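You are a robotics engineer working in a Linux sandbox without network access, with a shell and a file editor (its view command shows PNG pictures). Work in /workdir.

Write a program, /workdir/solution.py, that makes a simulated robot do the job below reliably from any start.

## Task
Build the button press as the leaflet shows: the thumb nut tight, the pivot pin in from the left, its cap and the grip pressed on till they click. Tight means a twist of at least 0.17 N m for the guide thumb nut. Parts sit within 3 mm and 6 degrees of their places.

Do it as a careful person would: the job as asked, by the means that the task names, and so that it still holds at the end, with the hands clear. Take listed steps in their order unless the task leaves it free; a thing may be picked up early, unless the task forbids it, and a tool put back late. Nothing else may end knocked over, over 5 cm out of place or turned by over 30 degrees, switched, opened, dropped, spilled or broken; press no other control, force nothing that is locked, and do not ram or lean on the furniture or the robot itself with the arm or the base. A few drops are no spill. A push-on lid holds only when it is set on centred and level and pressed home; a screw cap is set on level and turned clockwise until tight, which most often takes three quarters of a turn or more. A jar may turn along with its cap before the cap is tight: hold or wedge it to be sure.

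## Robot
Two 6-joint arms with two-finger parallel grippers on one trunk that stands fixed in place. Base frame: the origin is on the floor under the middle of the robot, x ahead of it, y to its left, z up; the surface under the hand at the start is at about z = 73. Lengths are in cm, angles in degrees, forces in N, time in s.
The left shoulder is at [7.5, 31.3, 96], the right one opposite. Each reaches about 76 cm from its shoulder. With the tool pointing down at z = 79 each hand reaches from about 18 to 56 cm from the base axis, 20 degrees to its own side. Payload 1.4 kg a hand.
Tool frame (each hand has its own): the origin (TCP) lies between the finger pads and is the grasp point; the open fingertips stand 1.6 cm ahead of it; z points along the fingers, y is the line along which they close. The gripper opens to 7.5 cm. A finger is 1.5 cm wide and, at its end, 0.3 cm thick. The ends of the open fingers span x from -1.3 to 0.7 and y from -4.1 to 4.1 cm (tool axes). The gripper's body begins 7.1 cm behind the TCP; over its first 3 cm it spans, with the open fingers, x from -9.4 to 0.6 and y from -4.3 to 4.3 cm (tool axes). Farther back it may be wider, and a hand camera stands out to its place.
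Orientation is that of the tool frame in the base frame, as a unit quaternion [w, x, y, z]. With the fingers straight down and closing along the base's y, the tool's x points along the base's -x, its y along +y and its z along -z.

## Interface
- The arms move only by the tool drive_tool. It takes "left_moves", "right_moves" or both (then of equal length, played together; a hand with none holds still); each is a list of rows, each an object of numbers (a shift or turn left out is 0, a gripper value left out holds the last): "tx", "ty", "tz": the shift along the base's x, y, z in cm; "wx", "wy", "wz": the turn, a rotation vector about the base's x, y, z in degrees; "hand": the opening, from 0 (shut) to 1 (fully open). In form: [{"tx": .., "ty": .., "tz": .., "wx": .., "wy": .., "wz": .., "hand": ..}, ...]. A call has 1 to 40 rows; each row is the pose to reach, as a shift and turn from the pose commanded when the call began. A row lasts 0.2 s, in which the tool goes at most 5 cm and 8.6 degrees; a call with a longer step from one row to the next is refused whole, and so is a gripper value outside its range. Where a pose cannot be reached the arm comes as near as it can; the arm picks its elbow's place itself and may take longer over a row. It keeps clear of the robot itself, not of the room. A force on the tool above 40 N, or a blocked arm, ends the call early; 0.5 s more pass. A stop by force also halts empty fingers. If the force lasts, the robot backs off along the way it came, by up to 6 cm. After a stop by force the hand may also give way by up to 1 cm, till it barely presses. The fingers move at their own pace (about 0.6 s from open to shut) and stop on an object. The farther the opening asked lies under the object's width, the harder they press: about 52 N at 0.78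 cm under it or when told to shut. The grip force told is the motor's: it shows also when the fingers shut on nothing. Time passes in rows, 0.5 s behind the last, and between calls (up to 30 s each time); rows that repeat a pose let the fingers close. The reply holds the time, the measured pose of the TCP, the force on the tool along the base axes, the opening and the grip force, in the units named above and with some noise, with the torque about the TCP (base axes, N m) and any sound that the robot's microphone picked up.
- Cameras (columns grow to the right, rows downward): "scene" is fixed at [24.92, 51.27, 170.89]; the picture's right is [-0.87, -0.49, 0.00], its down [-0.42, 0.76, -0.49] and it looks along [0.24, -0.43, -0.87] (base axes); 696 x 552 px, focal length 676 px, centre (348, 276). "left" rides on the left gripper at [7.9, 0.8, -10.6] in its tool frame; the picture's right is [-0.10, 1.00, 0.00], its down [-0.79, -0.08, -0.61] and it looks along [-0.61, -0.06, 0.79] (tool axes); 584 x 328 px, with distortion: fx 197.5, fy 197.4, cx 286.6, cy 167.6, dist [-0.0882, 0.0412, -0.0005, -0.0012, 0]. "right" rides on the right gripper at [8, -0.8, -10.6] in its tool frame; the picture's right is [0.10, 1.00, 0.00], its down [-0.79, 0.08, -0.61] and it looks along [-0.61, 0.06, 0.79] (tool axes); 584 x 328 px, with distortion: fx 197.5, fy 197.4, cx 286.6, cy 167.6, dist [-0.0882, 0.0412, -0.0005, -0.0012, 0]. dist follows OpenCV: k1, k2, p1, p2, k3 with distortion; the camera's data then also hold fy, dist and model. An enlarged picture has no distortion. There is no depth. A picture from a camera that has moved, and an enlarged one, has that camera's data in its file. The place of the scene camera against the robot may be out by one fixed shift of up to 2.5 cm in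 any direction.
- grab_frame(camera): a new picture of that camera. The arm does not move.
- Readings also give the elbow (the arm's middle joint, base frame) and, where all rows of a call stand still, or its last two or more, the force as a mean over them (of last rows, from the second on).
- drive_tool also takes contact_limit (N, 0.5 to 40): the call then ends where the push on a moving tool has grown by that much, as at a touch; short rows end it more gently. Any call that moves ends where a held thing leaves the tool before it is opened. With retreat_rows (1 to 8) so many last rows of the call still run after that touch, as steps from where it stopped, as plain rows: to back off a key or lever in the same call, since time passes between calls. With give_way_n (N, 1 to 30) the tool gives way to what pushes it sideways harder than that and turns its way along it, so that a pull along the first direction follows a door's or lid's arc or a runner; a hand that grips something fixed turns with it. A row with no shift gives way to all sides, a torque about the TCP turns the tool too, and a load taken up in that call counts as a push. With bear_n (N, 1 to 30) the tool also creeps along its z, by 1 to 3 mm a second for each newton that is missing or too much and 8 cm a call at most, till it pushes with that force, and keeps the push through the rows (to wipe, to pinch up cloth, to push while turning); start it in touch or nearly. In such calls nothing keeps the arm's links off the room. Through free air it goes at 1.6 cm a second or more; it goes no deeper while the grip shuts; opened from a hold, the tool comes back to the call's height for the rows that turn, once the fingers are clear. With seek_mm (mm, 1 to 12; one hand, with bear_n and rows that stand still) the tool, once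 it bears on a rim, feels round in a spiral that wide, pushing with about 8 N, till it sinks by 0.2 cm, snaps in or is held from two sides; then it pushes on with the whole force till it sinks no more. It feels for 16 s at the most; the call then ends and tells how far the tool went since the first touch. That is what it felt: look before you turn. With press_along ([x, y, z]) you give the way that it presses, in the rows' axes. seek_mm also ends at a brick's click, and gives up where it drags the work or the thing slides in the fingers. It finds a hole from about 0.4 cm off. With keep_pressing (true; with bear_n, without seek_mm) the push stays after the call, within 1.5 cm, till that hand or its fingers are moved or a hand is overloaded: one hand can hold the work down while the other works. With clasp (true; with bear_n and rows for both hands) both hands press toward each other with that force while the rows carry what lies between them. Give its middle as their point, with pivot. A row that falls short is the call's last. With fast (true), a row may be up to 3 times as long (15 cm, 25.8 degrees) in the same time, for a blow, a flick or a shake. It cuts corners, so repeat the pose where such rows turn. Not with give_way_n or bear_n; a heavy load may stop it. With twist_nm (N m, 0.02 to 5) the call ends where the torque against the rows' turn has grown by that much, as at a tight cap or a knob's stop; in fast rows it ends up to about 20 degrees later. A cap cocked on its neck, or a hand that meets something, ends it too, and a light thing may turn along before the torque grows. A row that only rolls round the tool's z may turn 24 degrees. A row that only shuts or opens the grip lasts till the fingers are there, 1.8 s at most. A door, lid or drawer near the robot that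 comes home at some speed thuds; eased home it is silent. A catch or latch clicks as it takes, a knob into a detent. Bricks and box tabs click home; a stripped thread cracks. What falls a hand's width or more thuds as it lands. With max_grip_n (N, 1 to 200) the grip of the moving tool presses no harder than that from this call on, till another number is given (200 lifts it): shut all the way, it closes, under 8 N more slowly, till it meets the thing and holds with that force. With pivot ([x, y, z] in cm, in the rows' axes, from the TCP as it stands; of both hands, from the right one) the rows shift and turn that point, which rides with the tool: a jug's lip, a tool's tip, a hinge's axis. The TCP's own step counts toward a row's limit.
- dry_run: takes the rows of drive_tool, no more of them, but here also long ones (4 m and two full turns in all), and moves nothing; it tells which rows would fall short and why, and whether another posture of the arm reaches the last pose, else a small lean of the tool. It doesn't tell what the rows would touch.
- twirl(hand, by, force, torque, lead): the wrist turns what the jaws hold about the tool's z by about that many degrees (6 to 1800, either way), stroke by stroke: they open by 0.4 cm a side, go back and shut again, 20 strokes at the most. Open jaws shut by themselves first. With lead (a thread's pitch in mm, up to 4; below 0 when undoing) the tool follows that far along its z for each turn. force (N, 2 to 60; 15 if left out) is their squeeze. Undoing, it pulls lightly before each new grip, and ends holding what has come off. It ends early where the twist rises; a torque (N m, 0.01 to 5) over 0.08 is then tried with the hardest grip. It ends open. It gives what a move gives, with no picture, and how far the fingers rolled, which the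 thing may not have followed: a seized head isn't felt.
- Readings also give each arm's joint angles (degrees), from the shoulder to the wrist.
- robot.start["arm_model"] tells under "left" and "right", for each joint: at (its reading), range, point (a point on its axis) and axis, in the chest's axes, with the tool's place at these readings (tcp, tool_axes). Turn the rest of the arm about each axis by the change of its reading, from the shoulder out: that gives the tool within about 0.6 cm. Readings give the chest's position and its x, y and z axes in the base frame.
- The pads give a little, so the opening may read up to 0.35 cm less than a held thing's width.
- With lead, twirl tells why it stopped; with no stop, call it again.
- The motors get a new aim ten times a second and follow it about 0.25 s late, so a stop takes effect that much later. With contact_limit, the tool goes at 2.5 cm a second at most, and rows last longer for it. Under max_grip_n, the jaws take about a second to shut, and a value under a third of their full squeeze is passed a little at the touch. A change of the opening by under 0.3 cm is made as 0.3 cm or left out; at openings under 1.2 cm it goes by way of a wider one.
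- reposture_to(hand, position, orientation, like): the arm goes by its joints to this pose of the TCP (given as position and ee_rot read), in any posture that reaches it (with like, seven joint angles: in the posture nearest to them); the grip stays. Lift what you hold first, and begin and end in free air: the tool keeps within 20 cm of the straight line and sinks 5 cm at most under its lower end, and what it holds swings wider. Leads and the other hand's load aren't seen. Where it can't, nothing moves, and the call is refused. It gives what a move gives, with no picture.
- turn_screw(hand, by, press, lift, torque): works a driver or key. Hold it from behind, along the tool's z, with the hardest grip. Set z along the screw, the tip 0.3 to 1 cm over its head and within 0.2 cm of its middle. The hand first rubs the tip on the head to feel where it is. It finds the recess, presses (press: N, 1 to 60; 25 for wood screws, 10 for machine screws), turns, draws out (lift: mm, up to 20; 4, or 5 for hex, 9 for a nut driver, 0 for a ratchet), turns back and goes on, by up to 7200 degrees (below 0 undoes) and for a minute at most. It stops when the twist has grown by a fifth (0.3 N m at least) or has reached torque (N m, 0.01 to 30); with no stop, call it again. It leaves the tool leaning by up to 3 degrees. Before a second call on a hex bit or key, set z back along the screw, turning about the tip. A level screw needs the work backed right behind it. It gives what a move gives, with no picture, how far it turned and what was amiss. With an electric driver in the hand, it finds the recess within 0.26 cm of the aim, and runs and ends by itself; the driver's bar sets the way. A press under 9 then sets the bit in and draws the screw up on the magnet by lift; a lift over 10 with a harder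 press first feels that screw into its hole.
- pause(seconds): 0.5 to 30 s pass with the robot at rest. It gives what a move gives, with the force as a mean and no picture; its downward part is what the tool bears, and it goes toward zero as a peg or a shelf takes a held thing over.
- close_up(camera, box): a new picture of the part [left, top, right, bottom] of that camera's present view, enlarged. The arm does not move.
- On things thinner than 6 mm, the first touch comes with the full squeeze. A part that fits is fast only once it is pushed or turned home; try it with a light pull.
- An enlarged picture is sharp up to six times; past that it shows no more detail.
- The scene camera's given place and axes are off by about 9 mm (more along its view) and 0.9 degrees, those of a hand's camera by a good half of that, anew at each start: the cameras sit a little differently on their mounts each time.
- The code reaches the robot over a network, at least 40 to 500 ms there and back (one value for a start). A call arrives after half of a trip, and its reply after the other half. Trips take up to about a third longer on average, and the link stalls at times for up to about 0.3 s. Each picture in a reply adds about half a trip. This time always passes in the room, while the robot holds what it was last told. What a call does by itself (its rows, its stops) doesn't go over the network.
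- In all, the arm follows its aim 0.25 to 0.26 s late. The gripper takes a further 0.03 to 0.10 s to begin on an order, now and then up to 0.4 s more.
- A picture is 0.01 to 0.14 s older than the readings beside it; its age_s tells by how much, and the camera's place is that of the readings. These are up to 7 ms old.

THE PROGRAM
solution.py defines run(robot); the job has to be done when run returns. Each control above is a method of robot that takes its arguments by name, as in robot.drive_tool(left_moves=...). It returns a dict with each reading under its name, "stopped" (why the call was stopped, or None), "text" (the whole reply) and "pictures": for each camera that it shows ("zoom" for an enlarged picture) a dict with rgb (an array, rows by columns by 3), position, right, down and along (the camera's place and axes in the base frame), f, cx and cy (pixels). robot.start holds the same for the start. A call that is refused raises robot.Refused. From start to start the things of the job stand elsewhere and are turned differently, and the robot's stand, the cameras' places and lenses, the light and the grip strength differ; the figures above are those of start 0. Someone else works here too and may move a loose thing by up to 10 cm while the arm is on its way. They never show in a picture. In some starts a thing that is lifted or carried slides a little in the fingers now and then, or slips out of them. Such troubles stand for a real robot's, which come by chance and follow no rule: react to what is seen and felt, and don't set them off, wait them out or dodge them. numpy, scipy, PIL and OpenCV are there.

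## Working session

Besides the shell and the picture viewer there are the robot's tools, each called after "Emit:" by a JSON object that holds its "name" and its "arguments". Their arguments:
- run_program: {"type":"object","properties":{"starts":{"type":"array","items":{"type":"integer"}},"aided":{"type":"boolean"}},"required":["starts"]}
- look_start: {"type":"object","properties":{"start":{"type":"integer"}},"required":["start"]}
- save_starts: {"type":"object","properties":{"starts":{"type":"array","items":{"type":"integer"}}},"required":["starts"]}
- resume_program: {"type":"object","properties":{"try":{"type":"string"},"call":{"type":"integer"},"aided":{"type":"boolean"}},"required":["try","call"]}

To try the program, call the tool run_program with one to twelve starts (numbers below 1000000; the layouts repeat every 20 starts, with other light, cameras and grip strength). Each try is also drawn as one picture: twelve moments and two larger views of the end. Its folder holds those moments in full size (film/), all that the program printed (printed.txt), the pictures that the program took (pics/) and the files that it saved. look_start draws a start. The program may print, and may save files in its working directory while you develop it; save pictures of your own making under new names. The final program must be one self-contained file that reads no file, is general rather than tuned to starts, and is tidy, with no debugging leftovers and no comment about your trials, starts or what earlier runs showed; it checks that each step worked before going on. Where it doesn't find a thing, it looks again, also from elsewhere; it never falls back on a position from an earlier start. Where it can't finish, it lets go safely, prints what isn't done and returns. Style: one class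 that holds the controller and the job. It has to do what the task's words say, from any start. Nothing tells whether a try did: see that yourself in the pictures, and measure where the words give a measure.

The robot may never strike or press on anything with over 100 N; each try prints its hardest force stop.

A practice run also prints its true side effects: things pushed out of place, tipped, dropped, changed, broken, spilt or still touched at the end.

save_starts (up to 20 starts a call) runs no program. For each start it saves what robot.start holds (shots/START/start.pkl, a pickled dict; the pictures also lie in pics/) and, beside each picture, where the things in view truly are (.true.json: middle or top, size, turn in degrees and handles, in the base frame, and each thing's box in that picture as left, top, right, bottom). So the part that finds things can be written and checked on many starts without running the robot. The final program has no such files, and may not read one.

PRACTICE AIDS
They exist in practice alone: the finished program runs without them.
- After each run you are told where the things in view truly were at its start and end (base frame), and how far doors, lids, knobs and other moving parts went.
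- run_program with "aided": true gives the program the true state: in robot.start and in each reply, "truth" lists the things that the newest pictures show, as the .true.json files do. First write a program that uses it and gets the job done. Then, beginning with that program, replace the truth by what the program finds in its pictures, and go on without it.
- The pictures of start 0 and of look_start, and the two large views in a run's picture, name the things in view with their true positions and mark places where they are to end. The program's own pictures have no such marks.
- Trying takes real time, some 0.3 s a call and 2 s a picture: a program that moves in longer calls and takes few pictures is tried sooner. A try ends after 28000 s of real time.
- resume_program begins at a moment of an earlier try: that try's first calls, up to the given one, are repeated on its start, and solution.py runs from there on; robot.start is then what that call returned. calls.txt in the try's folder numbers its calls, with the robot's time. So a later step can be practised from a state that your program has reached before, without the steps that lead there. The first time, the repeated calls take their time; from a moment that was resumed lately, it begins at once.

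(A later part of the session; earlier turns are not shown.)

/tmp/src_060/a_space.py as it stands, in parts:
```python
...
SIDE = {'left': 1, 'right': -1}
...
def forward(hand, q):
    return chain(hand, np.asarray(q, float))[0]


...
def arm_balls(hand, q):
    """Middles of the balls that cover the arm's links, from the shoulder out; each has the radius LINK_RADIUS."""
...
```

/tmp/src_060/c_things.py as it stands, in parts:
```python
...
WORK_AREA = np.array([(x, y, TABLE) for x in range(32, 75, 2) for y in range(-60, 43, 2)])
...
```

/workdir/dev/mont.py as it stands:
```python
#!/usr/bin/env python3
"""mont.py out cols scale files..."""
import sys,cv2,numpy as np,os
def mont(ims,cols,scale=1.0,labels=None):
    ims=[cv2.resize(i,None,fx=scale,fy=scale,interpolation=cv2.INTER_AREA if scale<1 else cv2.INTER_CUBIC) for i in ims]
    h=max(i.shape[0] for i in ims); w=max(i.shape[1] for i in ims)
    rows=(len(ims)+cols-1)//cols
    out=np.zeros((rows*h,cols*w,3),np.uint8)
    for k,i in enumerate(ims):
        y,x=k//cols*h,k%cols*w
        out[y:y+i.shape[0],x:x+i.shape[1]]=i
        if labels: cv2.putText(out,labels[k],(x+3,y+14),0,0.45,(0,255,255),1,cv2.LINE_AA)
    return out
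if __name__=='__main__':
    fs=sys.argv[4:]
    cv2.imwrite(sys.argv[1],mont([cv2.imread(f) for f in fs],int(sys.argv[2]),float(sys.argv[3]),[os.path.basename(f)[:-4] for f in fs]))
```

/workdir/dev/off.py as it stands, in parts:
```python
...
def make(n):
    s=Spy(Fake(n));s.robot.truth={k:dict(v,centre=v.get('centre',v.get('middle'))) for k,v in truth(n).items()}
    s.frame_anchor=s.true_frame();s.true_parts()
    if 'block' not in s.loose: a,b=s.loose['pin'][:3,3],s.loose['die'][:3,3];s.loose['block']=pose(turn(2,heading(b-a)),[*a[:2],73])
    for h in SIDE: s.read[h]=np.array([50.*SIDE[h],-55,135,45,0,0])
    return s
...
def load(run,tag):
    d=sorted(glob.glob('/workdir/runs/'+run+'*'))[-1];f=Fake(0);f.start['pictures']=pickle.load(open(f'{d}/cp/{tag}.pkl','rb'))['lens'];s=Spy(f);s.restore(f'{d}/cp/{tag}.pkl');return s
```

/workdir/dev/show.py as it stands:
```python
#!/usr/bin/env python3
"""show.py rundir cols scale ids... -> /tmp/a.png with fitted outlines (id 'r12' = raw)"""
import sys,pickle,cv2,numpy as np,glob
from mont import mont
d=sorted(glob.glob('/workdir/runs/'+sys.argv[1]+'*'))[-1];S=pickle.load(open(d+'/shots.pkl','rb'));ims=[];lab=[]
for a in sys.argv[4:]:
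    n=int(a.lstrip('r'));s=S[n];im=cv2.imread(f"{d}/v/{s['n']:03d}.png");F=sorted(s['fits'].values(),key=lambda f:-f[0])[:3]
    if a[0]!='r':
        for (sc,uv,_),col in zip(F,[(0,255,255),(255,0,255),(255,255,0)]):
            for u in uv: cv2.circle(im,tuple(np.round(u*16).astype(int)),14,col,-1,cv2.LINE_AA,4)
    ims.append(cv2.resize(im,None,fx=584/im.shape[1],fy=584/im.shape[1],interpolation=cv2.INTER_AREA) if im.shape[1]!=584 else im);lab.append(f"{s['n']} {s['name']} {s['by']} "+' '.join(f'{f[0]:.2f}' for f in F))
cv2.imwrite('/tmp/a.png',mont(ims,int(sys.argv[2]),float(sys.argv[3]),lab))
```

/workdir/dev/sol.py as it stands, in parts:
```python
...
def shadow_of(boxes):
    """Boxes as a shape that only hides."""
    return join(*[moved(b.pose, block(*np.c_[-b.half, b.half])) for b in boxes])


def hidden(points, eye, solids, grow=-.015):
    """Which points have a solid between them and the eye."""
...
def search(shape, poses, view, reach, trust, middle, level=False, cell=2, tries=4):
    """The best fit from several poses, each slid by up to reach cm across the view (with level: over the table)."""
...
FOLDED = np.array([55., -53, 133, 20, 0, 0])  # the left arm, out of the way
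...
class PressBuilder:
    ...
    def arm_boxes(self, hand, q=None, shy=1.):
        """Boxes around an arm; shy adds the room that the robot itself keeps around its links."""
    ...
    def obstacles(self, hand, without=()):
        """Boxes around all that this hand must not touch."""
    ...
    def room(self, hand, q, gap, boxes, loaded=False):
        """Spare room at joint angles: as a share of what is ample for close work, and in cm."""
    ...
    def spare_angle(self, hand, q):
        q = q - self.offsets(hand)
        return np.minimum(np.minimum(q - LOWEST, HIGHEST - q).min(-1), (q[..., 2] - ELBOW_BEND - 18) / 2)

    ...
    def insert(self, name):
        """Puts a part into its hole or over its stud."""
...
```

```bash
cd /workdir; sed -n 1,140p src/a_space.py | grep -n "LOWEST\|HIGHEST\|ROAMING\|def " ; grep -n "WORK_AREA =" -A2 src/c_things.py; grep -n "FOLDED" src/*.py; cat > dev/t_.py <<'E'
from off import *
import re
s=make(0)
cams={}
for f in sorted(glob.glob('/workdir/runs/*/pics/000_scene.json')):
    n=int(re.search(r'start(\d+)',f).group(1)); cams[n]=np.array(json.load(open(f))['position'])
pts=np.r_[WORK_AREA[::3]+Z, [(x,y,z) for x in (42,50,58,66) for y in (-28,-18,-8,2) for z in (80,88,96)]]
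print(len(pts))
cands=[FOLDED+[a,b,c,d,0,0] for a,b,c,d in [(0,0,0,0),(15,0,0,0),(30,0,0,0),(45,0,0,0),(-15,0,0,0),(0,10,0,-20),(0,20,-5,-30),(30,20,-5,-30),(0,-10,0,20),(0,30,0,0),(30,30,0,0)]]
for q in cands:
    print(q,forward('left',q)[:3,3],arm_balls('left',q)[5],s.room('left',q,7.5,s.obstacles('left',['arm']))[1].round(1),s.spare_angle('left',q).round())
for n,eye in sorted(cams.items(),key=lambda e:e[1][2])[:45]:
    hand='left' if eye[1]>0 else 'right'
    row=[]
    for q in cands:
        sol=shadow_of(s.arm_boxes(hand,q*[SIDE[hand],1,1,1,1,1],0))['solids']
        row.append(hidden(pts,eye,sol,.5).mean())
    print(n,eye.round(),np.array(row))
E
cd dev; python t_.py
```

```text
17:def unit(v):
22:def turn(axis, degrees):
34:def pose(R=np.eye(3), p=(0, 0, 0)):
41:def shift(*p):
45:def inverse(T):
50:def apply(T, points):
56:def rotvec(R):
60:def rotation(v):
64:def nudge(T, d):
69:def between(A, B):
75:def blend(A, B, count):
80:def along(z, at=(0, 0, 0)):
87:def heading(v):
91:def angle(a, b):
95:def nearest(points, others):
100:def wrap(degrees):
108:LOWEST = np.array([-147., -87, 3, -87, -87, -117])
109:HIGHEST = np.array([147., 117, 174, 87, 87, 117])
116:ROAMING = np.array([[-100., -82, 36, -82, -82, -112], [100, 112, 169, 82, 82, 112]])  # where detours are sought
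119:def arm_base(hand):
123:def chain(hand, q):
128:    def link(pitch):
140:def forward(hand, q):
5:WORK_AREA = np.array([(x, y, TABLE) for x in range(32, 75, 2) for y in range(-60, 43, 2)])
6-WOOD = (-9, 12.5), (-6, 14.5), (.38, 3.5)
7-PLATE = (-4.5, 10), (-3.5, 13), (3.5, 5.7)
src/d_core.py:12:FOLDED = np.array([55., -53, 133, 20, 0, 0])  # the left arm, out of the way
src/d_core.py:625:        other, folded = OTHER[hand], {arm: FOLDED * [side, 1, 1, 1, 1, 1] for arm, side in SIDE.items()}
430
[ 55. -53. 133.  20.   0.   0.] [ 21.43  52.04 113.55] [ -4.95  14.37 111.89] 4.2 34.0
[ 70. -53. 133.  20.   0.   0.] [ 15.2   55.28 113.55] [ -0.53  12.07 111.89] 3.5 34.0
[ 85. -53. 133.  20.   0.   0.] [  8.34  56.8  113.55] [  4.34  10.99 111.89] 4.2 34.0
[100. -53. 133.  20.   0.   0.] [  1.33  56.49 113.55] [  9.31  11.21 111.89] 4.2 34.0
[ 40. -53. 133.  20.   0.   0.] [ 26.61  47.29 113.55] [ -8.62  17.73 111.89] 4.2 34.0
[ 55. -43. 133.   0.   0.   0.] [ 24.66  56.64 116.91] [ -3.18  16.89 115.31] 4.2 41.0
[ 55. -33. 128. -10.   0.   0.] [ 27.15  60.2  119.69] [ -1.1   19.86 118.14] 4.2 46.0
[ 85. -33. 128. -10.   0.   0.] [  9.21  66.73 119.69] [  4.92  17.67 118.14] 4.2 46.0
[ 55. -63. 133.  40.   0.   0.] [ 17.77  46.81 109.65] [ -6.34  12.37 107.99] 1.4 24.0
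[ 55. -23. 133.  20.   0.   0.] [24.55 56.49 98.74] [  1.23  23.19 120.3 ] 4.2 41.0
[ 85. -23. 133.  20.   0.   0.] [ 8.82 62.22 98.74] [  5.28  21.72 120.3 ] 4.2 41.0
25 [ 15. -86. 112.] [0.  0.  0.  0.  0.  0.  0.  0.  0.  0.4 0. ]
166 [ -6. -84. 113.] [0.04 0.03 0.02 0.02 0.03 0.04 0.03 0.02 0.04 0.34 0.66]
193 [  3.  76. 115.] [0.01 0.02 0.   0.   0.01 0.07 0.02 0.07 0.03 0.67 0.85]
73 [ -6. -75. 116.] [0.04 0.05 0.05 0.04 0.04 0.06 0.05 0.16 0.05 0.39 0.85]
176 [ 11. -91. 119.] [0.   0.   0.   0.   0.   0.   0.   0.   0.   0.49 0.03]
175 [ 23. 120. 122.] [0.   0.   0.   0.   0.   0.   0.   0.   0.   0.12 0.  ]
196 [ 11.  74. 122.] [0.4  0.39 0.02 0.   0.15 0.26 0.31 0.45 0.27 0.92 0.04]
186 [  6. -88. 122.] [0.01 0.   0.   0.   0.   0.04 0.05 0.   0.01 0.61 0.2 ]
145 [-10. 110. 125.] [0.02 0.04 0.03 0.02 0.02 0.03 0.03 0.05 0.04 0.52 0.56]
48 [-13. 111. 130.] [0.08 0.12 0.11 0.05 0.07 0.11 0.07 0.15 0.13 0.52 0.61]
71 [ 47.  83. 139.] [0. 0. 0. 0. 0. 0. 0. 0. 0. 0. 0.]
74 [  14. -104.  140.] [0.07 0.01 0.   0.   0.08 0.13 0.16 0.   0.02 0.25 0.  ]
16 [ 18. -80. 140.] [0.13 0.01 0.   0.   0.23 0.35 0.59 0.   0.02 0.21 0.  ]
30 [ 45.  82. 142.] [0. 0. 0. 0. 0. 0. 0. 0. 0. 0. 0.]
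112 [ 51. -90. 142.] [0. 0. 0. 0. 0. 0. 0. 0. 0. 0. 0.]
26 [ 13. -80. 142.] [0.27 0.11 0.   0.   0.34 0.51 0.7  0.   0.1  0.33 0.  ]
210 [ 42.  82. 142.] [0. 0. 0. 0. 0. 0. 0. 0. 0. 0. 0.]
172 [ 39. -89. 144.] [0. 0. 0. 0. 0. 0. 0. 0. 0. 0. 0.]
110 [ 46.  81. 144.] [0. 0. 0. 0. 0. 0. 0. 0. 0. 0. 0.]
117 [ 46.  70. 145.] [0. 0. 0. 0. 0. 0. 0. 0. 0. 0. 0.]
133 [ 32.  72. 145.] [0.   0.   0.   0.   0.   0.   0.01 0.   0.   0.   0.  ]
212 [ 35. -86. 147.] [0. 0. 0. 0. 0. 0. 0. 0. 0. 0. 0.]
33 [ 14. -69. 148.] [0.18 0.03 0.   0.   0.35 0.4  0.65 0.   0.05 0.17 0.  ]
52 [ 40. -86. 148.] [0. 0. 0. 0. 0. 0. 0. 0. 0. 0. 0.]
151 [ 37.  77. 148.] [0. 0. 0. 0. 0. 0. 0. 0. 0. 0. 0.]
111 [ 33.  76. 149.] [0. 0. 0. 0. 0. 0. 0. 0. 0. 0. 0.]
160 [ 50. -74. 150.] [0. 0. 0. 0. 0. 0. 0. 0. 0. 0. 0.]
89 [ 21.  64. 150.] [0.02 0.   0.   0.   0.12 0.1  0.15 0.   0.   0.02 0.  ]
142 [ 32.  75. 150.] [0. 0. 0. 0. 0. 0. 0. 0. 0. 0. 0.]
116 [ 17. -75. 150.] [0.09 0.   0.   0.   0.23 0.23 0.41 0.   0.   0.09 0.  ]
100 [ 47. -69. 153.] [0. 0. 0. 0. 0. 0. 0. 0. 0. 0. 0.]
121 [ 44.  73. 153.] [0. 0. 0. 0. 0. 0. 0. 0. 0. 0. 0.]
11 [ 33.  73. 153.] [0. 0. 0. 0. 0. 0. 0. 0. 0. 0. 0.]
10 [ 15. 113. 154.] [0.1  0.   0.   0.   0.19 0.23 0.35 0.   0.02 0.14 0.  ]
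105 [ 16. -67. 155.] [0.07 0.   0.   0.   0.18 0.17 0.29 0.   0.01 0.07 0.  ]
183 [ 35.  63. 156.] [0. 0. 0. 0. 0. 0. 0. 0. 0. 0. 0.]
147 [ 31. -74. 157.] [0.   0.   0.   0.   0.   0.   0.01 0.   0.   0.   0.  ]
9 [ 31.  60. 157.] [0. 0. 0. 0. 0. 0. 0. 0. 0. 0. 0.]
171 [ 40.  70. 157.] [0. 0. 0. 0. 0. 0. 0. 0. 0. 0. 0.]
194 [ 19. -92. 158.] [0.04 0.   0.   0.   0.13 0.14 0.25 0.   0.   0.06 0.  ]
82 [ 30.  68. 159.] [0.   0.   0.   0.   0.   0.   0.01 0.   0.   0.   0.  ]
64 [ 28. -71. 160.] [0.   0.   0.   0.   0.01 0.   0.04 0.   0.   0.01 0.  ]
84 [ 24.  64. 162.] [0.   0.   0.   0.   0.04 0.02 0.04 0.   0.   0.   0.  ]
61 [ 33.  62. 162.] [0. 0. 0. 0. 0. 0. 0. 0. 0. 0. 0.]
103 [ 19.  44. 163.] [0.   0.   0.   0.   0.03 0.   0.   0.   0.   0.   0.  ]
```

```bash
cd /workdir; grep -n "TRUNK =" -A3 src/*.py; python - <<'E'
import sys,glob,cv2
sys.path.insert(0,'dev')
from mont import mont
ims=[cv2.imread(sorted(glob.glob(f'runs/*_start{n}/pics/000_scene.png'))[-1]) for n in (134,18,93,48,145,175)]
cv2.imwrite('/tmp/a.png',mont(ims,3,.7,['134','18','93','48','145','175']))
E
```

```text
src/a_space.py:230:TRUNK = [box_of((-30, 16), (-44, 44), (50, 90.5)), post(3.5, (90, 170), -5), box_of((-18, 10), (-12, 12), (137, 170))]
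src/a_space.py-231-
src/a_space.py-232-
src/a_space.py-233-def boxes_at(T, boxes):
```

View /tmp/a.png

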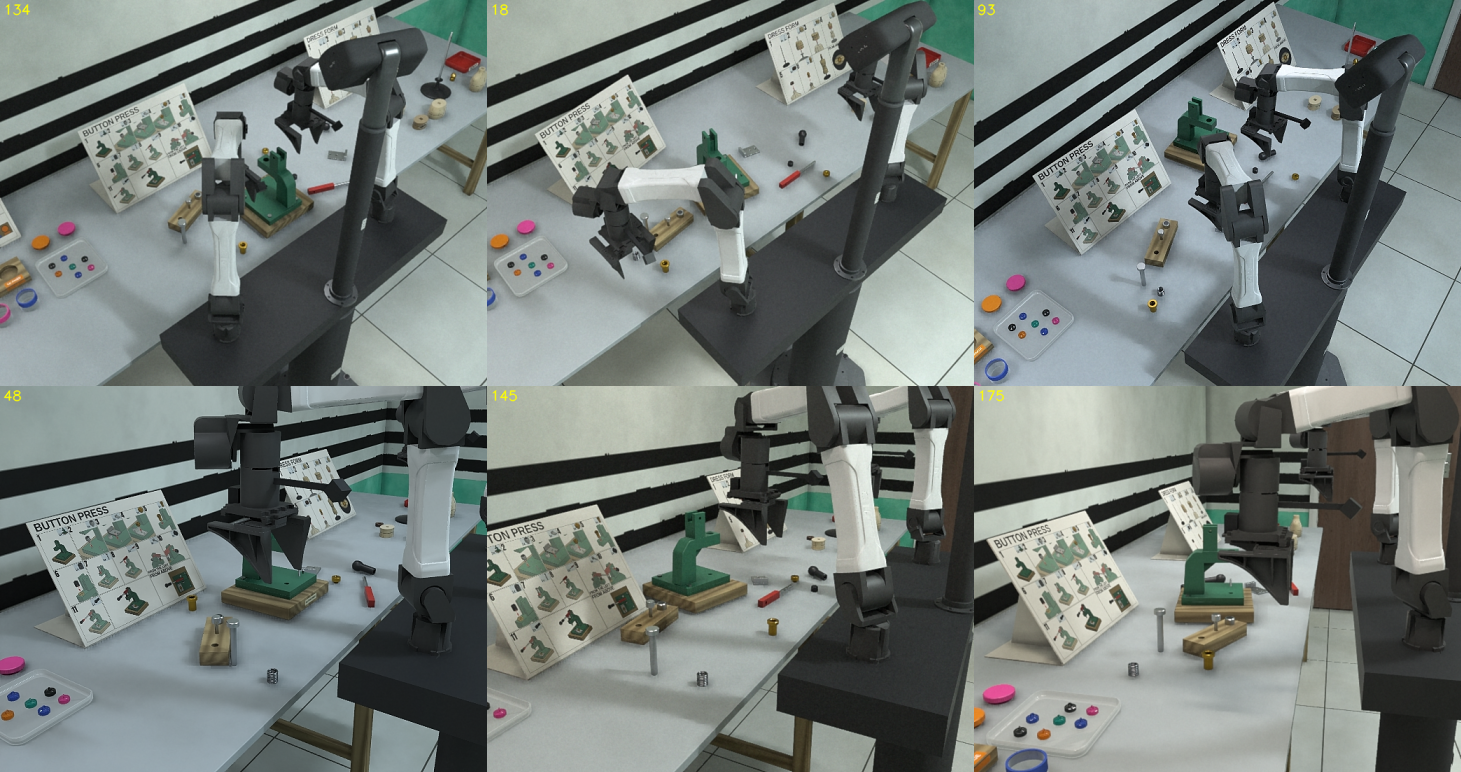

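```bash
cd /workdir; cat src/h_job.py
```

```text
    # ------------------------------------------------------------ the steps of the leaflet

    def leave(self, hand, seat):
        """Makes sure that the held part is at its seat, and leaves it there."""
        self.sight(hand, seat, self.off_seat(hand, seat)[2])
        if np.hypot(*self.off_seat(hand, seat)[:2]) > .5:
            raise Trouble(f'the {self.held[hand][0]} is beside its place')
        self.release(hand)

    def release(self, hand):
        name = self.held[hand][0]
        self.let_go(hand)
        self.seated[name] = inverse(self.frame()) @ self.work() @ PARTS[name].seat
        self.slide(hand, self.tool(hand) @ shift(0, 0, -2.5), .6)

    def insert(self, name):
        """Puts a part into its hole or over its stud."""
        hand, seat = self.fetch(name)
        self.approach(hand, seat, PARTS[name].depth)
        self.enter(hand, seat, PARTS[name].depth)
        if not self.lower(hand, seat, RELEASE.get(name, 0.), 4, twist=4 * (name == 'guide')):
            raise Trouble(f'the {name} sticks')
        self.leave(hand, seat)

    def put_spring(self, name):
        hand, seat = self.fetch(name)
        self.approach(hand, seat, 0)
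        self.lay(hand, seat, .2, .7)
        self.lower(hand, seat, 0, 1, 1.5)
        self.leave(hand, seat)

    def put_ram(self, name):
        """The ram passes through the spring, wherever that stands, and takes it along to the bush's bore."""
        hand, seat = self.fetch(name)
        self.focus_on('spring')
        self.approach(hand, seat, PARTS[name].depth)
        self.align(hand, seat, 10.2, .15)
        for _ in range(4):
            self.align(hand, seat, 9.5, .07)
            self.stroke(hand, seat, [(rows, 0, 0, 8.2, 0, 0, 0, 0, 0, 0) for rows in (4, 1)])
            seen, off = self.sight(hand, seat, 8.2), self.off_seat(hand, seat)
            if seen and off[2] < 8.6 and np.hypot(*off[:2]) < .45:
                break
            self.draw_back(hand, seat, 10.2)
            self.unsettle_focus(1)
            self.watch_seat(hand, seat, PARTS[name].depth, True)
        else:
            raise Trouble('the ram does not go into the spring')
        self.draw_back(hand, seat, 7.8)
        self.focus_on(None)
        self.align(hand, seat, 7.2, .07)
        self.stroke(hand, seat, [(5, 0, 0, 5.5, 0, 0, 0, 0, 0, -1.5)])
        if not self.lower(hand, seat, .3, 4, 2):
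            raise Trouble('the ram sticks')
        self.leave(hand, seat)

    def put_lever(self, name):
        """The lever dips into the fork with one edge first, and is laid down with its hole in line with the fork's."""
        hand, seat = self.fetch(name)
        self.approach(hand, seat, PARTS[name].depth)

        def dip(side, keys):
            return self.stroke(hand, seat, [(rows, side * x, 0, z, 0, side * lean, 0, side * push, 0, -press)
                                            for rows, x, z, lean, push, press in keys])

        for side in (1, -1) * 3:
            self.align(hand, seat, 2.9, .08)
            off = dip(side, [(3, -.25, 2.9, 12, 0, 0), (4, -.25, 2.15, 12, 0, 1), (1, -.25, 2.15, 12, 0, 1)])
            level = 2.15 - max(off[2] - 2.25, 0)
            off = dip(side, [(2, -.25, level, 12, 0, 1.5), (4, 0, level - .1, 12, 1.2, 1.5),
                             (5, 0, level - .4, 0, .6, 1), (2, 0, level - .5, 0, 0, 1)])
            if off[2] < 2.1 and abs(off[0]) < .4 and self.lower(hand, seat, .6, 2, 1.):
                self.lay(hand, seat, .14, 0)
                return self.leave(hand, seat)
            self.slide(hand, self.over_seat(hand, seat, 3.2), .4, free=False)
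        raise Trouble('the lever does not go into the fork')

    def put_cap(self, name):
        """The left hand keeps the pin's head against the fork while the right one puts the cap on its end."""
        hand, seat = self.fetch(name)
        self.approach(hand, seat, PARTS[name].depth)
        self.align(hand, seat, 1.7, .1)
        across = self.frame()[:3, 0]
        self.brace('left', 'pin', across, 32)
        for _ in range(3):
            self.push('left', shift(.3 * across) @ self.tool('left'), PINCH, np.outer([2, 3.5, 3.5], across))
            backed = self.tool('left')
            self.enter(hand, seat, PARTS[name].depth)
            self.lower(hand, seat, .1)
            self.press(hand, -across, 'left', across, lambda force: force - 2, (12, 20, 27))
            if not self.snapped():
                self.sight(hand, seat, 0)
            off = self.off_seat(hand, seat)
            if self.snapped() or max(np.hypot(*off[:2]), (backed - self.tool('left'))[:3, 3] @ across + off[2]) < .5:
                self.release(hand)
                return self.unhand('left')
            self.slide(hand, self.over_seat(hand, seat, 2), .4, free=False)
        raise Trouble('the cap does not go on the pin')

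    def put_grip(self, name):
        """The rod gives way to the lightest touch, so the grip can't feel its way: it is aimed anew till it slides on."""
        hand, seat = self.fetch(name)
        mouth = PARTS[name].depth
        self.focus_on('lever')
        self.approach(hand, seat, mouth)
        for attempt in range(12):
            self.align(hand, seat, mouth + .35, .05)
            aim = self.random.normal(size=2) * .07 * (attempt > 1)
            height = self.stroke(hand, seat, [(rows, *aim, mouth - 1, 0, 0, 0, 0, 0, 0) for rows in (6, 2)])[2]
            if height < mouth - .45 and self.sight(hand, seat, height) and np.hypot(*self.off_seat(hand, seat)[:2]) < .5:
                self.lower(hand, seat, 0, 2)
            if self.off_seat(hand, seat)[2] < 1.5:
                return self.leave(hand, seat)
            self.draw_back(hand, seat, mouth + .6)
            if attempt % 3 == 2:
                self.watch_seat(hand, seat, mouth, True)
        raise Trouble('the grip does not go on the rod')

    def unhand(self, hand):
        self.follow(hand, self.joints(hand)[None], free=False)
        self.set_gap(hand, self.gap[hand] + 1.4)
        self.slide(hand, self.tool(hand) @ shift(0, 0, -2.5), .6)

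    def snap_cap(self):
        """Squeezes the pin's head and the cap in one hand. They barely fit, so one finger first leans on the head."""
        turns = tool_axes(*np.meshgrid([90, -90], np.arange(-60, 76, 5.))).reshape(-1, 3, 3)
        grasps = pose(turns, PIVOT + .2 * X) @ shift(-PINCH)
        worths = {hand: self.grasp_worth(hand, grasps, FULL_GAP, ['pin', 'cap', 'arm']) for hand in SIDE}
        hand, grasp = self.best_of(worths, grasps)
        side = -np.sign(grasp[0, 1])
        finger = shift(0, side * FULL_GAP / 2, FINGERTIP[2])
        start = grasp @ nudge(finger, np.array([0, .3 * side, -2.4, 10 * side, 0, 0])) @ inverse(finger)
        self.go_over(hand, start, FULL_GAP, 1.5)
        self.slide(hand, self.frame() @ start, .5)
        self.see_frame(self.look(hand, apply(self.frame(), PIVOT), 7))
        self.settle(hand, self.frame() @ start, finger[:3, 3], within=.12)
        keys = [(4, .3, 1, 10, 0, 0), (3, -.2, 1, 10, 3, 0), (2, -.2, 1, 10, 3, 0),
                (5, -.2, .8, 0, 2.5, 0), (4, -.15, 0, 0, 1, 1.5)]
        self.trace(hand, self.frame() @ grasp @ finger, finger,
                   [(rows, 0, side * out, -back, side * lean, 0, 0, 0, -side * push, ahead)
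                    for rows, out, back, lean, push, ahead in keys])
        if between(self.frame() @ grasp, self.tool(hand))[2] > -.8:
            self.follow(hand, self.joints(hand)[None], free=False)
            self.set_gap(hand, 0, max_grip_n=200)
            self.note(self.robot.pause(seconds=.5))
            self.set_gap(hand, FULL_GAP)
        self.slide(hand, self.tool(hand) @ shift(0, 0, -3), .5, free=False)
        return self.snapped()

    def snap_grip(self):
        """One hand pushes the grip along the rod while the other holds the base down, lest the frame tip."""
        back = -self.place_of('grip')[:3, 2]
        knob = self.seated['grip'] @ KNOB_GRASPS
        ends = []
        for hand in SIDE:
            pushes = self.grasp_worth(hand, knob, KNOB.width + 1.2, ['grip', 'arm'], back, 48)
            holds = self.grasp_worth(OTHER[hand], BASE_HOLDS @ shift(0, 0, -.5), 0, ['arm'], -Z, 42)
            qs = self.reach(OTHER[hand], self.frame() @ BASE_HOLDS)[0]
            for i in np.argsort(-pushes)[:20]:
                boxes = self.arm_boxes(hand, self.reach(hand, self.frame() @ knob[i])[0])
                to_links = distance(arm_balls(OTHER[hand], qs), boxes).min(1) - LINK_RADIUS
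                worth = holds * np.clip(np.minimum(self.room(OTHER[hand], qs, 0, boxes)[1], to_links) / 3, 0, 1)
                ends.append((pushes[i] + worth.max(), hand, knob[i], BASE_HOLDS[worth.argmax()]))
        _, hand, grasp, hold = max(ends, key=lambda end: end[0])
        helper = OTHER[hand]
        self.park(hand)
        self.go_over(helper, hold, 0, 2)
        self.slide(helper, self.frame() @ hold @ shift(0, 0, -.2), .5)
        self.push(helper, self.frame() @ hold, FINGERTIP, np.outer([1, 3, 3], -Z))
        self.go_over(hand, grasp, KNOB.width + 1.4, 2.5, False)
        self.close_on(hand, grasp, KNOB.width)
        self.press(hand, back, helper, -Z, lambda force: np.minimum(1.3 * force - 7, 29), (22, 27, 31, 35, 39, 43))
        self.unhand(hand)
        self.slide(helper, shift(0, 0, 2.5) @ self.tool(helper), .6)
        return self.snapped()

    def centre_lever(self):
        """The lever has play in the fork; fingers that close on its ball from both sides set it straight."""
        grasps = PARTS['grip'].seat @ KNOB_GRASPS
        grasps, aside = grasps[np.abs(grasps[:, 0, 1]) > .99], 0.
        for attempt in range(5):
            self.see_seated('grip')
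            off = apply(self.seated['grip'], middle_of('grip'))[0]
            if abs(off) < .14 + .03 * attempt:
                return
            aside -= off * .8 * (attempt > 0)
            worths = {hand: self.grasp_worth(hand, grasps, KNOB.width + 2.2, ['grip', 'arm']) for hand in SIDE}
            hand, grasp = self.best_of(worths, shift(aside * X) @ grasps)
            self.park(OTHER[hand])
            self.go_over(hand, grasp, KNOB.width + 2.2, 2.5)
            self.close_on(hand, grasp, KNOB.width, 15)
            self.unhand(hand)
        raise Trouble('the lever does not stay straight')

    def nut_strokes(self):
        """The hand, and its grasps on the nut from the start of a stroke to its end."""
        T, plans = self.frame() @ PARTS['nut'].seat @ shift(0, 0, .25), []
        for hand in SIDE:
            cost = self.costs(hand, 'nut', T, GRASPS['nut'], True)
            for count in range(4, 12):
                worst = np.max([np.roll(cost, -k, 1) for k in range(count + 1)], 0) + np.abs(TILTS)[:, None] / 90 - count / 6
                tilt, spin = np.unravel_index(worst.argmin(), worst.shape)
                plans.append((worst.min(), hand, TILTS[tilt], spin * 10 - 180 + np.arange(2 * count, -1, -1) * 5.))
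        cost, hand, tilt, spins = min(plans, key=lambda plan: plan[0])
        if not np.isfinite(cost):
            raise Trouble('there is no room to turn the nut')
        return hand, inverse(self.frame()) @ T @ grasp_poses(PARTS['nut'], np.full(len(spins), tilt), spins)

    def tighten_nut(self):
        """Turns the nut down stroke by stroke till it twice stands a twist well over the one asked for."""
        hand, grasps = self.nut_strokes()
        wide = PARTS['nut'].width + .8
        self.go_over(hand, grasps[-1], wide + .4, 2.5)
        self.slide(hand, self.frame() @ grasps[-1], .6)
        stops = 0
        for stroke in range(int(3600 / (5 * len(grasps)))):
            qs = self.reach(hand, self.frame() @ grasps)[0]
            back = forward(hand, self.aims_for(hand, np.r_[self.joints(hand)[None], qs[::-2], qs[:1]])[0])
            self.drive({hand: back}, {hand: np.r_[[wide] * (len(back) - 1), 0]}, max_grip_n=50 if stops else 25)
            if abs(self.gap[hand] - PARTS['nut'].width) > .45:
                break
            done = self.follow(hand, qs[1:], free=False, twist_nm=FIRM_TWIST if stops else .15)
            early = np.linalg.norm(between(self.frame() @ grasps[-1], self.tool(hand))[3:]) > 2.5 * len(grasps) - 5
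            stops = 0 if done else stops + (early or not stops)
            if stops > 2:
                break
            if stroke % 8 == 7:
                self.see_frame(self.look(hand, apply(self.frame(), STUD), 9))
        self.unhand(hand)
        return stops > 2

    def see_seated(self, name):
        """Looks at a part that was left at its seat and tells whether it sits well; one that is gone is forgotten."""
        part, marks = PARTS[name], apply(self.place_of(name), core_of(name))
        point = apply(self.place_of(name), np.array(part.hold) * [0, 0, 1])
        marks = np.r_[[point], marks[distance(marks, boxes_at(self.frame(), FRAME_BOXES)) > .1]]
        self.focus_on(name)
        sightings = 0
        for _ in range(4):
            hand = self.view_from_near(point, marks, [*self.seated])
            if not self.look_at_frame(hand, point, 15 if name == 'grip' else 9, 1.):
                self.check_frame()
                point = apply(self.place_of(name), np.array(part.hold) * [0, 0, 1])
            elif self.see_focus(hand, point, 3.5 + .2 * size_of(name), 1.2):
                sightings += 1
                off = between(part.seat, self.seated[name])
                well = -.6 < off[2] < SEATED_BELOW.get(name, .3) and np.hypot(*off[:2]) < SEATED_WITHIN.get(name, .25)
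                if well or sightings > 1:
                    break
        self.focus_on(None)
        if not sightings:
            self.forget(name)
            raise Lost(f'the {name} is not at its place')
        return well

    def to_do(self):
        return [name for name in STEPS if name not in self.fast]

    def clicked(self, name):
        return name in ('cap', 'grip') and name in self.seated and self.snapped()

    def do_step(self):
        """Puts the next part on, checks it and makes it fast."""
        name = self.to_do()[0]
        met = MEETS.get(name)
        if met and name not in self.seated and name in self.tried and not self.see_seated(met):
            self.fast.discard(met)
            return
        self.tried.add(name)
        if not (self.clicked(name) or name in self.seated and self.see_seated(name)):
            self.heard = ''
            dict(spring=self.put_spring, ram=self.put_ram, lever=self.put_lever, cap=self.put_cap,
                 grip=self.put_grip).get(name, self.insert)(name)
            if not (self.clicked(name) or self.see_seated(name)):
                raise Trouble(f'the {name} does not sit well')
        fasten = dict(nut=self.tighten_nut, cap=self.snap_cap, grip=self.snap_grip).get(name)
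        if fasten and not self.clicked(name) and not fasten():
            raise Trouble(f'the {name} is not fast')
        if met:
            self.seated[met] = PARTS[met].seat
        if name == 'grip':
            self.park_both()
            self.centre_lever()
            self.fast.discard('die')  # it only stands in its hole, so the snap may have jolted it
        self.fast.add(name)
        self.heard, self.failed = '', {hand: [] for hand in SIDE}

    def recover(self, trouble):
        print('Trying again, as', trouble)
        for hand in SIDE:
            self.failed[hand].append(self.tool(hand))
        self.free_hands()

    def free_hands(self):
        self.focus_on(None)
        for hand in SIDE:
            if hand in self.held and self.withdraw(hand):
                self.set_down(hand)
            elif self.gripping(hand):
                self.unhand(hand)

    def draw_back(self, hand, seat, height):
        """Moves the held part along a seat's axis to that height."""
        way = (self.work() @ seat)[:3, 2] * (height - self.off_seat(hand, seat)[2])
        self.slide(hand, shift(way) @ self.tool(hand), .4, free=False)
        self.check_load(hand)

    def withdraw(self, hand):
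        """Draws the held part out of its seat, if it is in it; one that will not come out is left there."""
        name = self.held[hand][0]
        part = PARTS[name]
        for attempt in range(4):
            off = self.off_seat(hand, part.seat)
            if np.hypot(*off[:2]) > 2.8 or not -1.5 < off[2] < part.depth + .7 * (not attempt):
                return True
            if attempt == 2:
                self.rock(hand, inverse(self.work()) @ self.load(hand), -4)
            self.draw_back(hand, part.seat, part.depth + 1)
        self.release(hand)
        return False

    def take_bearings(self):
        """Finds the frame and learns the arms' errors from it, which is void if it is moved meanwhile."""
        self.state, self.spread, self.frame_anchor = 0 * FIRST_DOUBT, np.diag(FIRST_DOUBT ** 2), None
        self.find_frame()
        self.see_surroundings()
        before = inverse(self.camera('scene')) @ self.frame()
        for hand in sorted(SIDE, key=lambda hand: -SIDE[hand] * self.frame()[1, 3]):
            self.calibrate(hand)
            self.park_both()
        self.check_frame()
        if np.linalg.norm(between(self.camera('scene') @ before, self.frame())[[0, 1, 5]] * STANCE_CM) > 1.5:
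            raise Trouble('the frame has been moved')

    def get_ready(self):
        """Finds the frame, what stands around and the parts."""
        self.fixtures = [box_of((TABLE_FRONT, 120), (-40, 25), (TABLE, TABLE + 24))]
        self.park_both()
        self.persist(self.take_bearings, remedy=self.park_both)
        self.see_surroundings()
        self.persist(self.survey)
        self.see_surroundings()

    def persist(self, task, *arguments, remedy=None):
        """Does a task, and after trouble frees the hands, looks around and tries again."""
        trouble = None
        for _ in range(6):
            try:
                if trouble:
                    self.recover(trouble)
                    (remedy or self.survey)()
                return task(*arguments)
            except Trouble as new:
                trouble = new
        raise trouble

    def assemble(self):
        """Does the steps in their order; the frame is brought home first, and again if someone moves it."""
        stance = np.zeros(3)
        for _ in range(2 * len(STEPS)):
            if not self.to_do():
                break
            self.persist(self.survey)
            if np.linalg.norm(stance_gap(stance, stance_of(self.frame())) * STANCE_CM) > 5 and 'lever' not in self.seated:
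                with suppress(Trouble):
                    self.bring_home()
                stance = stance_of(self.frame())
            self.persist(self.do_step)

    def build(self):
        try:
            self.get_ready()
            self.assemble()
        except Trouble as trouble:
            print('Stopped, as', trouble)
            with suppress(Trouble):
                self.free_hands()
        print('Not done: ' + ', '.join(self.to_do()) if self.to_do() else 'The press is built.')
        self.park_both()


def run(robot):
    PressBuilder(robot).build()
```

```bash
cd /workdir; sed -n 296,376p runs/060_start195/log.txt | cut -c1-230
```

```text
   settle in 4
   v276 left frame ok 0.69 [ 0.    0.    0.   -0.01  0.01 -0.  ]
   v277 left held True 0.61 [ 0.01 -0.    0.02] [-0.04  0.02 -0.  ]
   v278 left focus spring True 0.60 [ 0.23 -0.29 -0.01  0.01 -0.04 -0.  ]
   v279 right frame ok 0.61 [-0.  0. -0. -0.  0.  0.]
   v280 right held True 0.56 [-0.01 -0.01  0.03] [ 0.   -0.05  0.02]
   v281 right focus spring True 0.64 [ 0.23 -0.29 -0.01 -0.   -0.04 -0.  ]
   settle in 4
   v282 left frame ok 0.73 [-0.   -0.    0.01 -0.    0.01  0.  ]
   v283 left held True 0.60 [-0.01 -0.    0.  ] [-0.04  0.03 -0.  ]
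   v284 left focus spring True 0.60 [ 0.24 -0.3  -0.01 -0.01 -0.04 -0.  ]
   v285 right frame ok 0.63 [-0.  0. -0. -0.  0.  0.]
   v286 right held True 0.55 [0.01 0.01 0.  ] [ 0.02 -0.06  0.02]
   v287 right focus spring True 0.66 [ 0.22 -0.31 -0.01 -0.01 -0.04 -0.  ]
   settle in 4
   v288 left frame ok 0.73 [ 0.    0.    0.   -0.    0.01  0.  ]
   v289 left held True 0.59 [0.01 0.01 0.01] [-0.01  0.01 -0.  ]
   v290 left focus spring True 0.64 [ 0.22 -0.32 -0.01 -0.01 -0.05 -0.  ]
   v291 right frame ok 0.62 [-0.  0. -0. -0.  0.  0.]
   v292 right held True 0.56 [-0.01 -0.01  0.02] [ 0.   -0.03  0.01]
   v293 right focus spring True 0.66 [ 0.21 -0.32 -0.01 -0.01 -0.04 -0.  ]
   settle in 4
   #606 put_ram [-0.1   0.08  9.59] -> [-0.24 -0.16  8.8  -0.42 -0.33 -0.31] lag [-0.4 -1.7 -0.8 -0.4] [0.7 0.6 1.  0.4]
   v294 left frame ok 0.71 [-0.    0.    0.01 -0.    0.01  0.  ]
   v295 left held True 0.59 [-0.03 -0.03  0.01] [-0.19  0.18 -0.01]
   v296 left focus spring True 0.58 [ 0.3  -0.51 -0.01 -0.01 -0.05 -0.  ]
   v297 right frame ok 0.60 [-0.01  0.    0.   -0.    0.    0.  ]
   v298 right held True 0.55 [0.02 0.02 0.03] [ 0.1  -0.17  0.02]
   v299 right focus spring True 0.67 [ 0.13 -0.61 -0.01 -0.   -0.07 -0.  ]
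   v300 left frame ok 0.73 [ 0.  0.  0. -0.  0.  0.]
   v301 left held True 0.65 [-0.02 -0.01 -0.01] [-0.16  0.15  0.  ]
   v302 left focus spring True 0.69 [ 0.09 -0.75 -0.01  0.   -0.07 -0.  ]
   v303 right frame ok 0.68 [-0.01  0.01 -0.   -0.   -0.    0.01]
   v304 right held True 0.75 [ 0.02  0.02 -0.01] [ 0.16 -0.14  0.01]
   v305 right focus spring True 0.61 [-0.12 -0.87  0.   -0.02 -0.07 -0.  ]
   ! #625 drive_tool None ['heard: thud, thud']
   settle in 4
   v306 left frame ok 0.70 [-0. -0.  0. -0.  0.  0.]
   v307 left held True 0.63 [-0.01 -0.01 -0.01] [-0.08  0.07  0.  ]
   v308 left focus spring False 0.12 [-0.12 -0.88  0.   -0.01 -0.07 -0.  ]
   v309 right frame ok 0.69 [-0.    0.    0.   -0.    0.    0.01]
   v310 right held True 0.73 [0.   0.   0.01] [ 0.04 -0.05  0.02]
   v311 right focus spring False 0.23 [-0.12 -0.88  0.   -0.02 -0.07 -0.  ]
   v312 left frame ok 0.70 [-0. -0.  0. -0.  0.  0.]
   v313 left held True 0.63 [-0. -0. -0.] [-0.05  0.05  0.01]
   v314 left focus spring False 0.12 [-0.12 -0.88  0.   -0.02 -0.07 -0.  ]
   v315 right frame ok 0.72 [ 0.01  0.   -0.01 -0.01  0.    0.01]
   v316 right held True 0.74 [ 0.01  0.01 -0.01] [ 0.02 -0.06  0.01]
   v317 right focus spring False 0.17 [-0.12 -0.88  0.   -0.02 -0.07 -0.  ]
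   v318 left frame ok 0.70 [-0.  0.  0. -0.  0.  0.]
   v319 left held True 0.64 [-0. -0. -0.] [-0.04  0.03  0.01]
   v320 left focus spring False 0.11 [-0.12 -0.88  0.   -0.02 -0.08 -0.  ]
   v321 right frame ok 0.63 [-0.01  0.01 -0.   -0.    0.    0.01]
   v322 right held True 0.67 [0.01 0.01 0.01] [ 0.04 -0.06  0.02]
   v323 right focus spring False 0.18 [-0.12 -0.88  0.   -0.02 -0.08 -0.  ]
[#645 t=1350 real=1986 cpu=201] TROUBLE ram the ram or its place is not seen
   v324 left held True 0.57 [-0.16 -0.13  0.04] [-0.   -0.78 -0.04]
[#654 t=1387 real=2029 cpu=205] set_down ['left'] None
[#654 t=1387 real=2029 cpu=205] recover [Trouble('the ram or its place is not seen')] None
   v325 scene frame ok 0.60 [-0. -0. -0. -0.  0. -0.]
   v327 block loose 0.74 [-0.01  0.05 -0.1 ]
   v328 pin loose 0.58 [ 0.01  0.03 -0.  ]
   v329 lever loose 0.73 [ 0.04  0.01 -0.03]
   v330 grip loose 0.80 [ 0.04  0.09 -0.  ]
   v331 cap loose 0.61 [ 0.03  0.1  -0.04]
   v332 ram loose 0.39 [0.47 0.12 0.03]
[#663 t=1393 real=2045 cpu=208] survey 8 pics; sought [] errors {} frame [ 47.15 -14.91 -85.15] ([47.5, -14.6], -85.0, 0)
[#663 t=1393 real=2045 cpu=208] STEP ram
   v333 right frame ok 0.61 [ 0.01 -0.   -0.   -0.   -0.   -0.01]
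   v334 right focus spring False 0.19 [-0.12 -0.88  0.   -0.02 -0.08 -0.  ]
   v335 right frame ok 0.65 [ 0.01  0.    0.    0.   -0.   -0.  ]
   v336 right focus spring False 0.22 [-0.12 -0.88  0.   -0.02 -0.08 -0.  ]
   v337 right frame ok 0.64 [ 0. -0. -0.  0. -0. -0.]
   v338 right focus spring False 0.21 [-0.12 -0.88  0.   -0.02 -0.08 -0.  ]
   v339 right frame ok 0.64 [ 0.   -0.   -0.   -0.   -0.   -0.01]
   v340 right focus spring False 0.20 [-0.12 -0.88  0.   -0.02 -0.08 -0.  ]
[#675 t=1417 real=2068 cpu=213] forget ['spring'] None
[#675 t=1417 real=2068 cpu=213] see_seated TROUBLE the spring is not at its place
[#675 t=1417 real=2068 cpu=213] TROUBLE ram the spring is not at its place
[#675 t=1417 real=2068 cpu=213] recover [Lost('the spring is not at its place')] None
   v341 scene frame ok 0.60 [ 0. -0. -0. -0. -0. -0.]
```

```bash
cd /workdir; sed -n 232,296p runs/060_start195/log.txt | cut -c1-200; cd dev; python show.py 060_start195 4 0.62 r275 r281 r290 r293 r296 r299 r302 r305 r308 r311 r294 r297
```

```text
   v225 spring loose 0.50 [-0.03  0.02  0.03]
   v226 left held True 0.53 [ 0.03 -0.04  0.04] [-0.39  0.21  0.11]
[#488 t=1157 real=1714 cpu=173] take left spring True gap 2.12 [-4. 50. 94. -2.  3.  3.]
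   v227 left frame ok 0.57 [ 0.03  0.   -0.01 -0.02 -0.01 -0.03]
   v228 left held True 0.50 [ 0.02  0.01 -0.02] [ 0.19 -0.11 -0.  ]
   v229 right frame ok 0.68 [-0.    0.01  0.   -0.01 -0.    0.02]
   v230 right held True 0.64 [-0.06 -0.04 -0.  ] [-0.14  0.2   0.  ]
   settle in 3
   v231 left frame ok 0.55 [ 0.01  0.   -0.   -0.01 -0.   -0.01]
   v232 left held True 0.53 [-0.   -0.   -0.03] [ 0.06  0.16 -0.01]
   v233 right frame ok 0.71 [ 0.    0.01  0.   -0.   -0.    0.01]
   v234 right held True 0.66 [-0.   -0.    0.02] [-0.04  0.06  0.  ]
   settle in 4
   #508 lay [-0.1   0.01 -0.19] -> [ 0.11 -0.09  0.05 -0.   -0.28 -0.08] lag [-0.3 -0.9 -0.1 -0.5] [0.6 0.6 0.9 0.5]
[#508 t=1194 real=1761 cpu=179] lower ['left'] True
   v235 left frame ok 0.54 [ 0.    0.   -0.   -0.   -0.   -0.01]
   v236 left held True 0.54 [-0.   -0.   -0.02] [-0.11  0.32 -0.01]
   v237 right frame ok 0.71 [ 0.    0.   -0.   -0.   -0.    0.01]
   v238 right held True 0.68 [ 0.04  0.03 -0.02] [-0.22  0.37  0.  ]
[#515 t=1202 real=1779 cpu=181] leave ['left'] None
   v239 right frame ok 0.65 [ 0.01  0.    0.01  0.   -0.02  0.  ]
   v240 right focus spring True 0.55 [ 0.03 -0.12 -0.    0.01  0.01  0.  ]
[#519 t=1212 real=1789 cpu=182] see_seated ['spring'] True
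[#519 t=1212 real=1789 cpu=182] DONE spring (array([ 0.15, -0.23, 19.5 ]), 0, 127.0)
[#519 t=1212 real=1789 cpu=182] CHECKPOINT spring call 519
   v241 scene frame ok 0.60 [ 0. -0. -0. -0.  0. -0.]
   v243 block loose 0.74 [ 0.03 -0.06 -0.12]
   v244 pin loose 0.59 [ 0.03 -0.05 -0.01]
   v245 lever loose 0.74 [ 0.02 -0.08 -0.03]
   v246 grip loose 0.79 [ 0.02 -0.07 -0.  ]
   v247 ram loose 0.67 [ 0.02 -0.06 -0.04]
   v248 cap loose 0.60 [ 0.02 -0.07 -0.05]
[#528 t=1218 real=1805 cpu=185] survey 8 pics; sought [] errors {} frame [ 47.14 -14.97 -85.23] ([47.5, -14.6], -85.0, 0)
[#528 t=1218 real=1805 cpu=185] STEP ram
[#528 t=1218 real=1805 cpu=185] plan ram left 50 w 2.6 skew 0 cost 0.5 None
   v249 ram loose 0.64 [ 0.15  0.11 -0.47]
   v250 ram loose 0.67 [-0.04  0.03 -0.02]
   settle in 3
   v251 left held True 0.71 [-0.09 -0.11  0.01] [-0.88  1.01 -0.02]
[#539 t=1242 real=1820 cpu=185] take left ram True gap 2.47 [-16.  36. 103.  -7.  -2.  -2.]
   v252 left frame ok 0.73 [-0.    0.    0.01 -0.01  0.02  0.  ]
   v253 left held True 0.61 [ 0.03  0.02 -0.  ] [-0.04  0.02 -0.  ]
   v254 left focus spring True 0.67 [ 0.14 -0.34  0.    0.01  0.   -0.  ]
   v255 right frame ok 0.60 [-0.02  0.01 -0.   -0.01  0.    0.02]
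   v256 right held True 0.62 [ 0.18  0.12 -0.12] [ 0.39 -0.69  0.04]
   v257 right focus spring True 0.66 [ 0.22 -0.27 -0.    0.01  0.   -0.  ]
   v258 left frame ok 0.73 [-0.01 -0.    0.01 -0.01  0.01  0.01]
   v259 left held True 0.61 [-0.   -0.01  0.  ] [-0.09  0.09  0.  ]
   v260 left focus spring True 0.63 [ 0.22 -0.28 -0.    0.01 -0.01 -0.  ]
   v261 right frame ok 0.62 [-0. -0. -0. -0. -0. -0.]
   v262 right held True 0.60 [ 0.02  0.02 -0.01] [ 0.06 -0.11  0.01]
   v263 right focus spring True 0.66 [ 0.22 -0.28 -0.01  0.01 -0.01 -0.  ]
   v264 left frame ok 0.71 [ 0.    0.    0.01 -0.    0.01 -0.  ]
   v265 left held True 0.59 [-0.01 -0.01 -0.03] [-0.09  0.09 -0.03]
   v266 left focus spring True 0.60 [ 0.22 -0.29 -0.01  0.   -0.02 -0.  ]
   v267 right frame ok 0.61 [-0.  0. -0. -0. -0. -0.]
   v268 right held True 0.58 [-0.01 -0.    0.03] [ 0.03 -0.08  0.02]
   v269 right focus spring True 0.66 [ 0.22 -0.29 -0.01  0.   -0.02 -0.  ]
   v270 left frame ok 0.73 [-0.    0.    0.   -0.    0.01  0.  ]
   v271 left held True 0.63 [-0. -0. -0.] [-0.05  0.06  0.  ]
   v272 left focus spring True 0.64 [ 0.23 -0.29 -0.01 -0.   -0.03 -0.  ]
   v273 right frame ok 0.63 [-0.  0. -0. -0. -0.  0.]
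   v274 right held True 0.59 [ 0.02  0.01 -0.01] [ 0.03 -0.05  0.01]
   v275 right focus spring True 0.66 [ 0.23 -0.29 -0.01 -0.   -0.03 -0.  ]
   settle in 4
```

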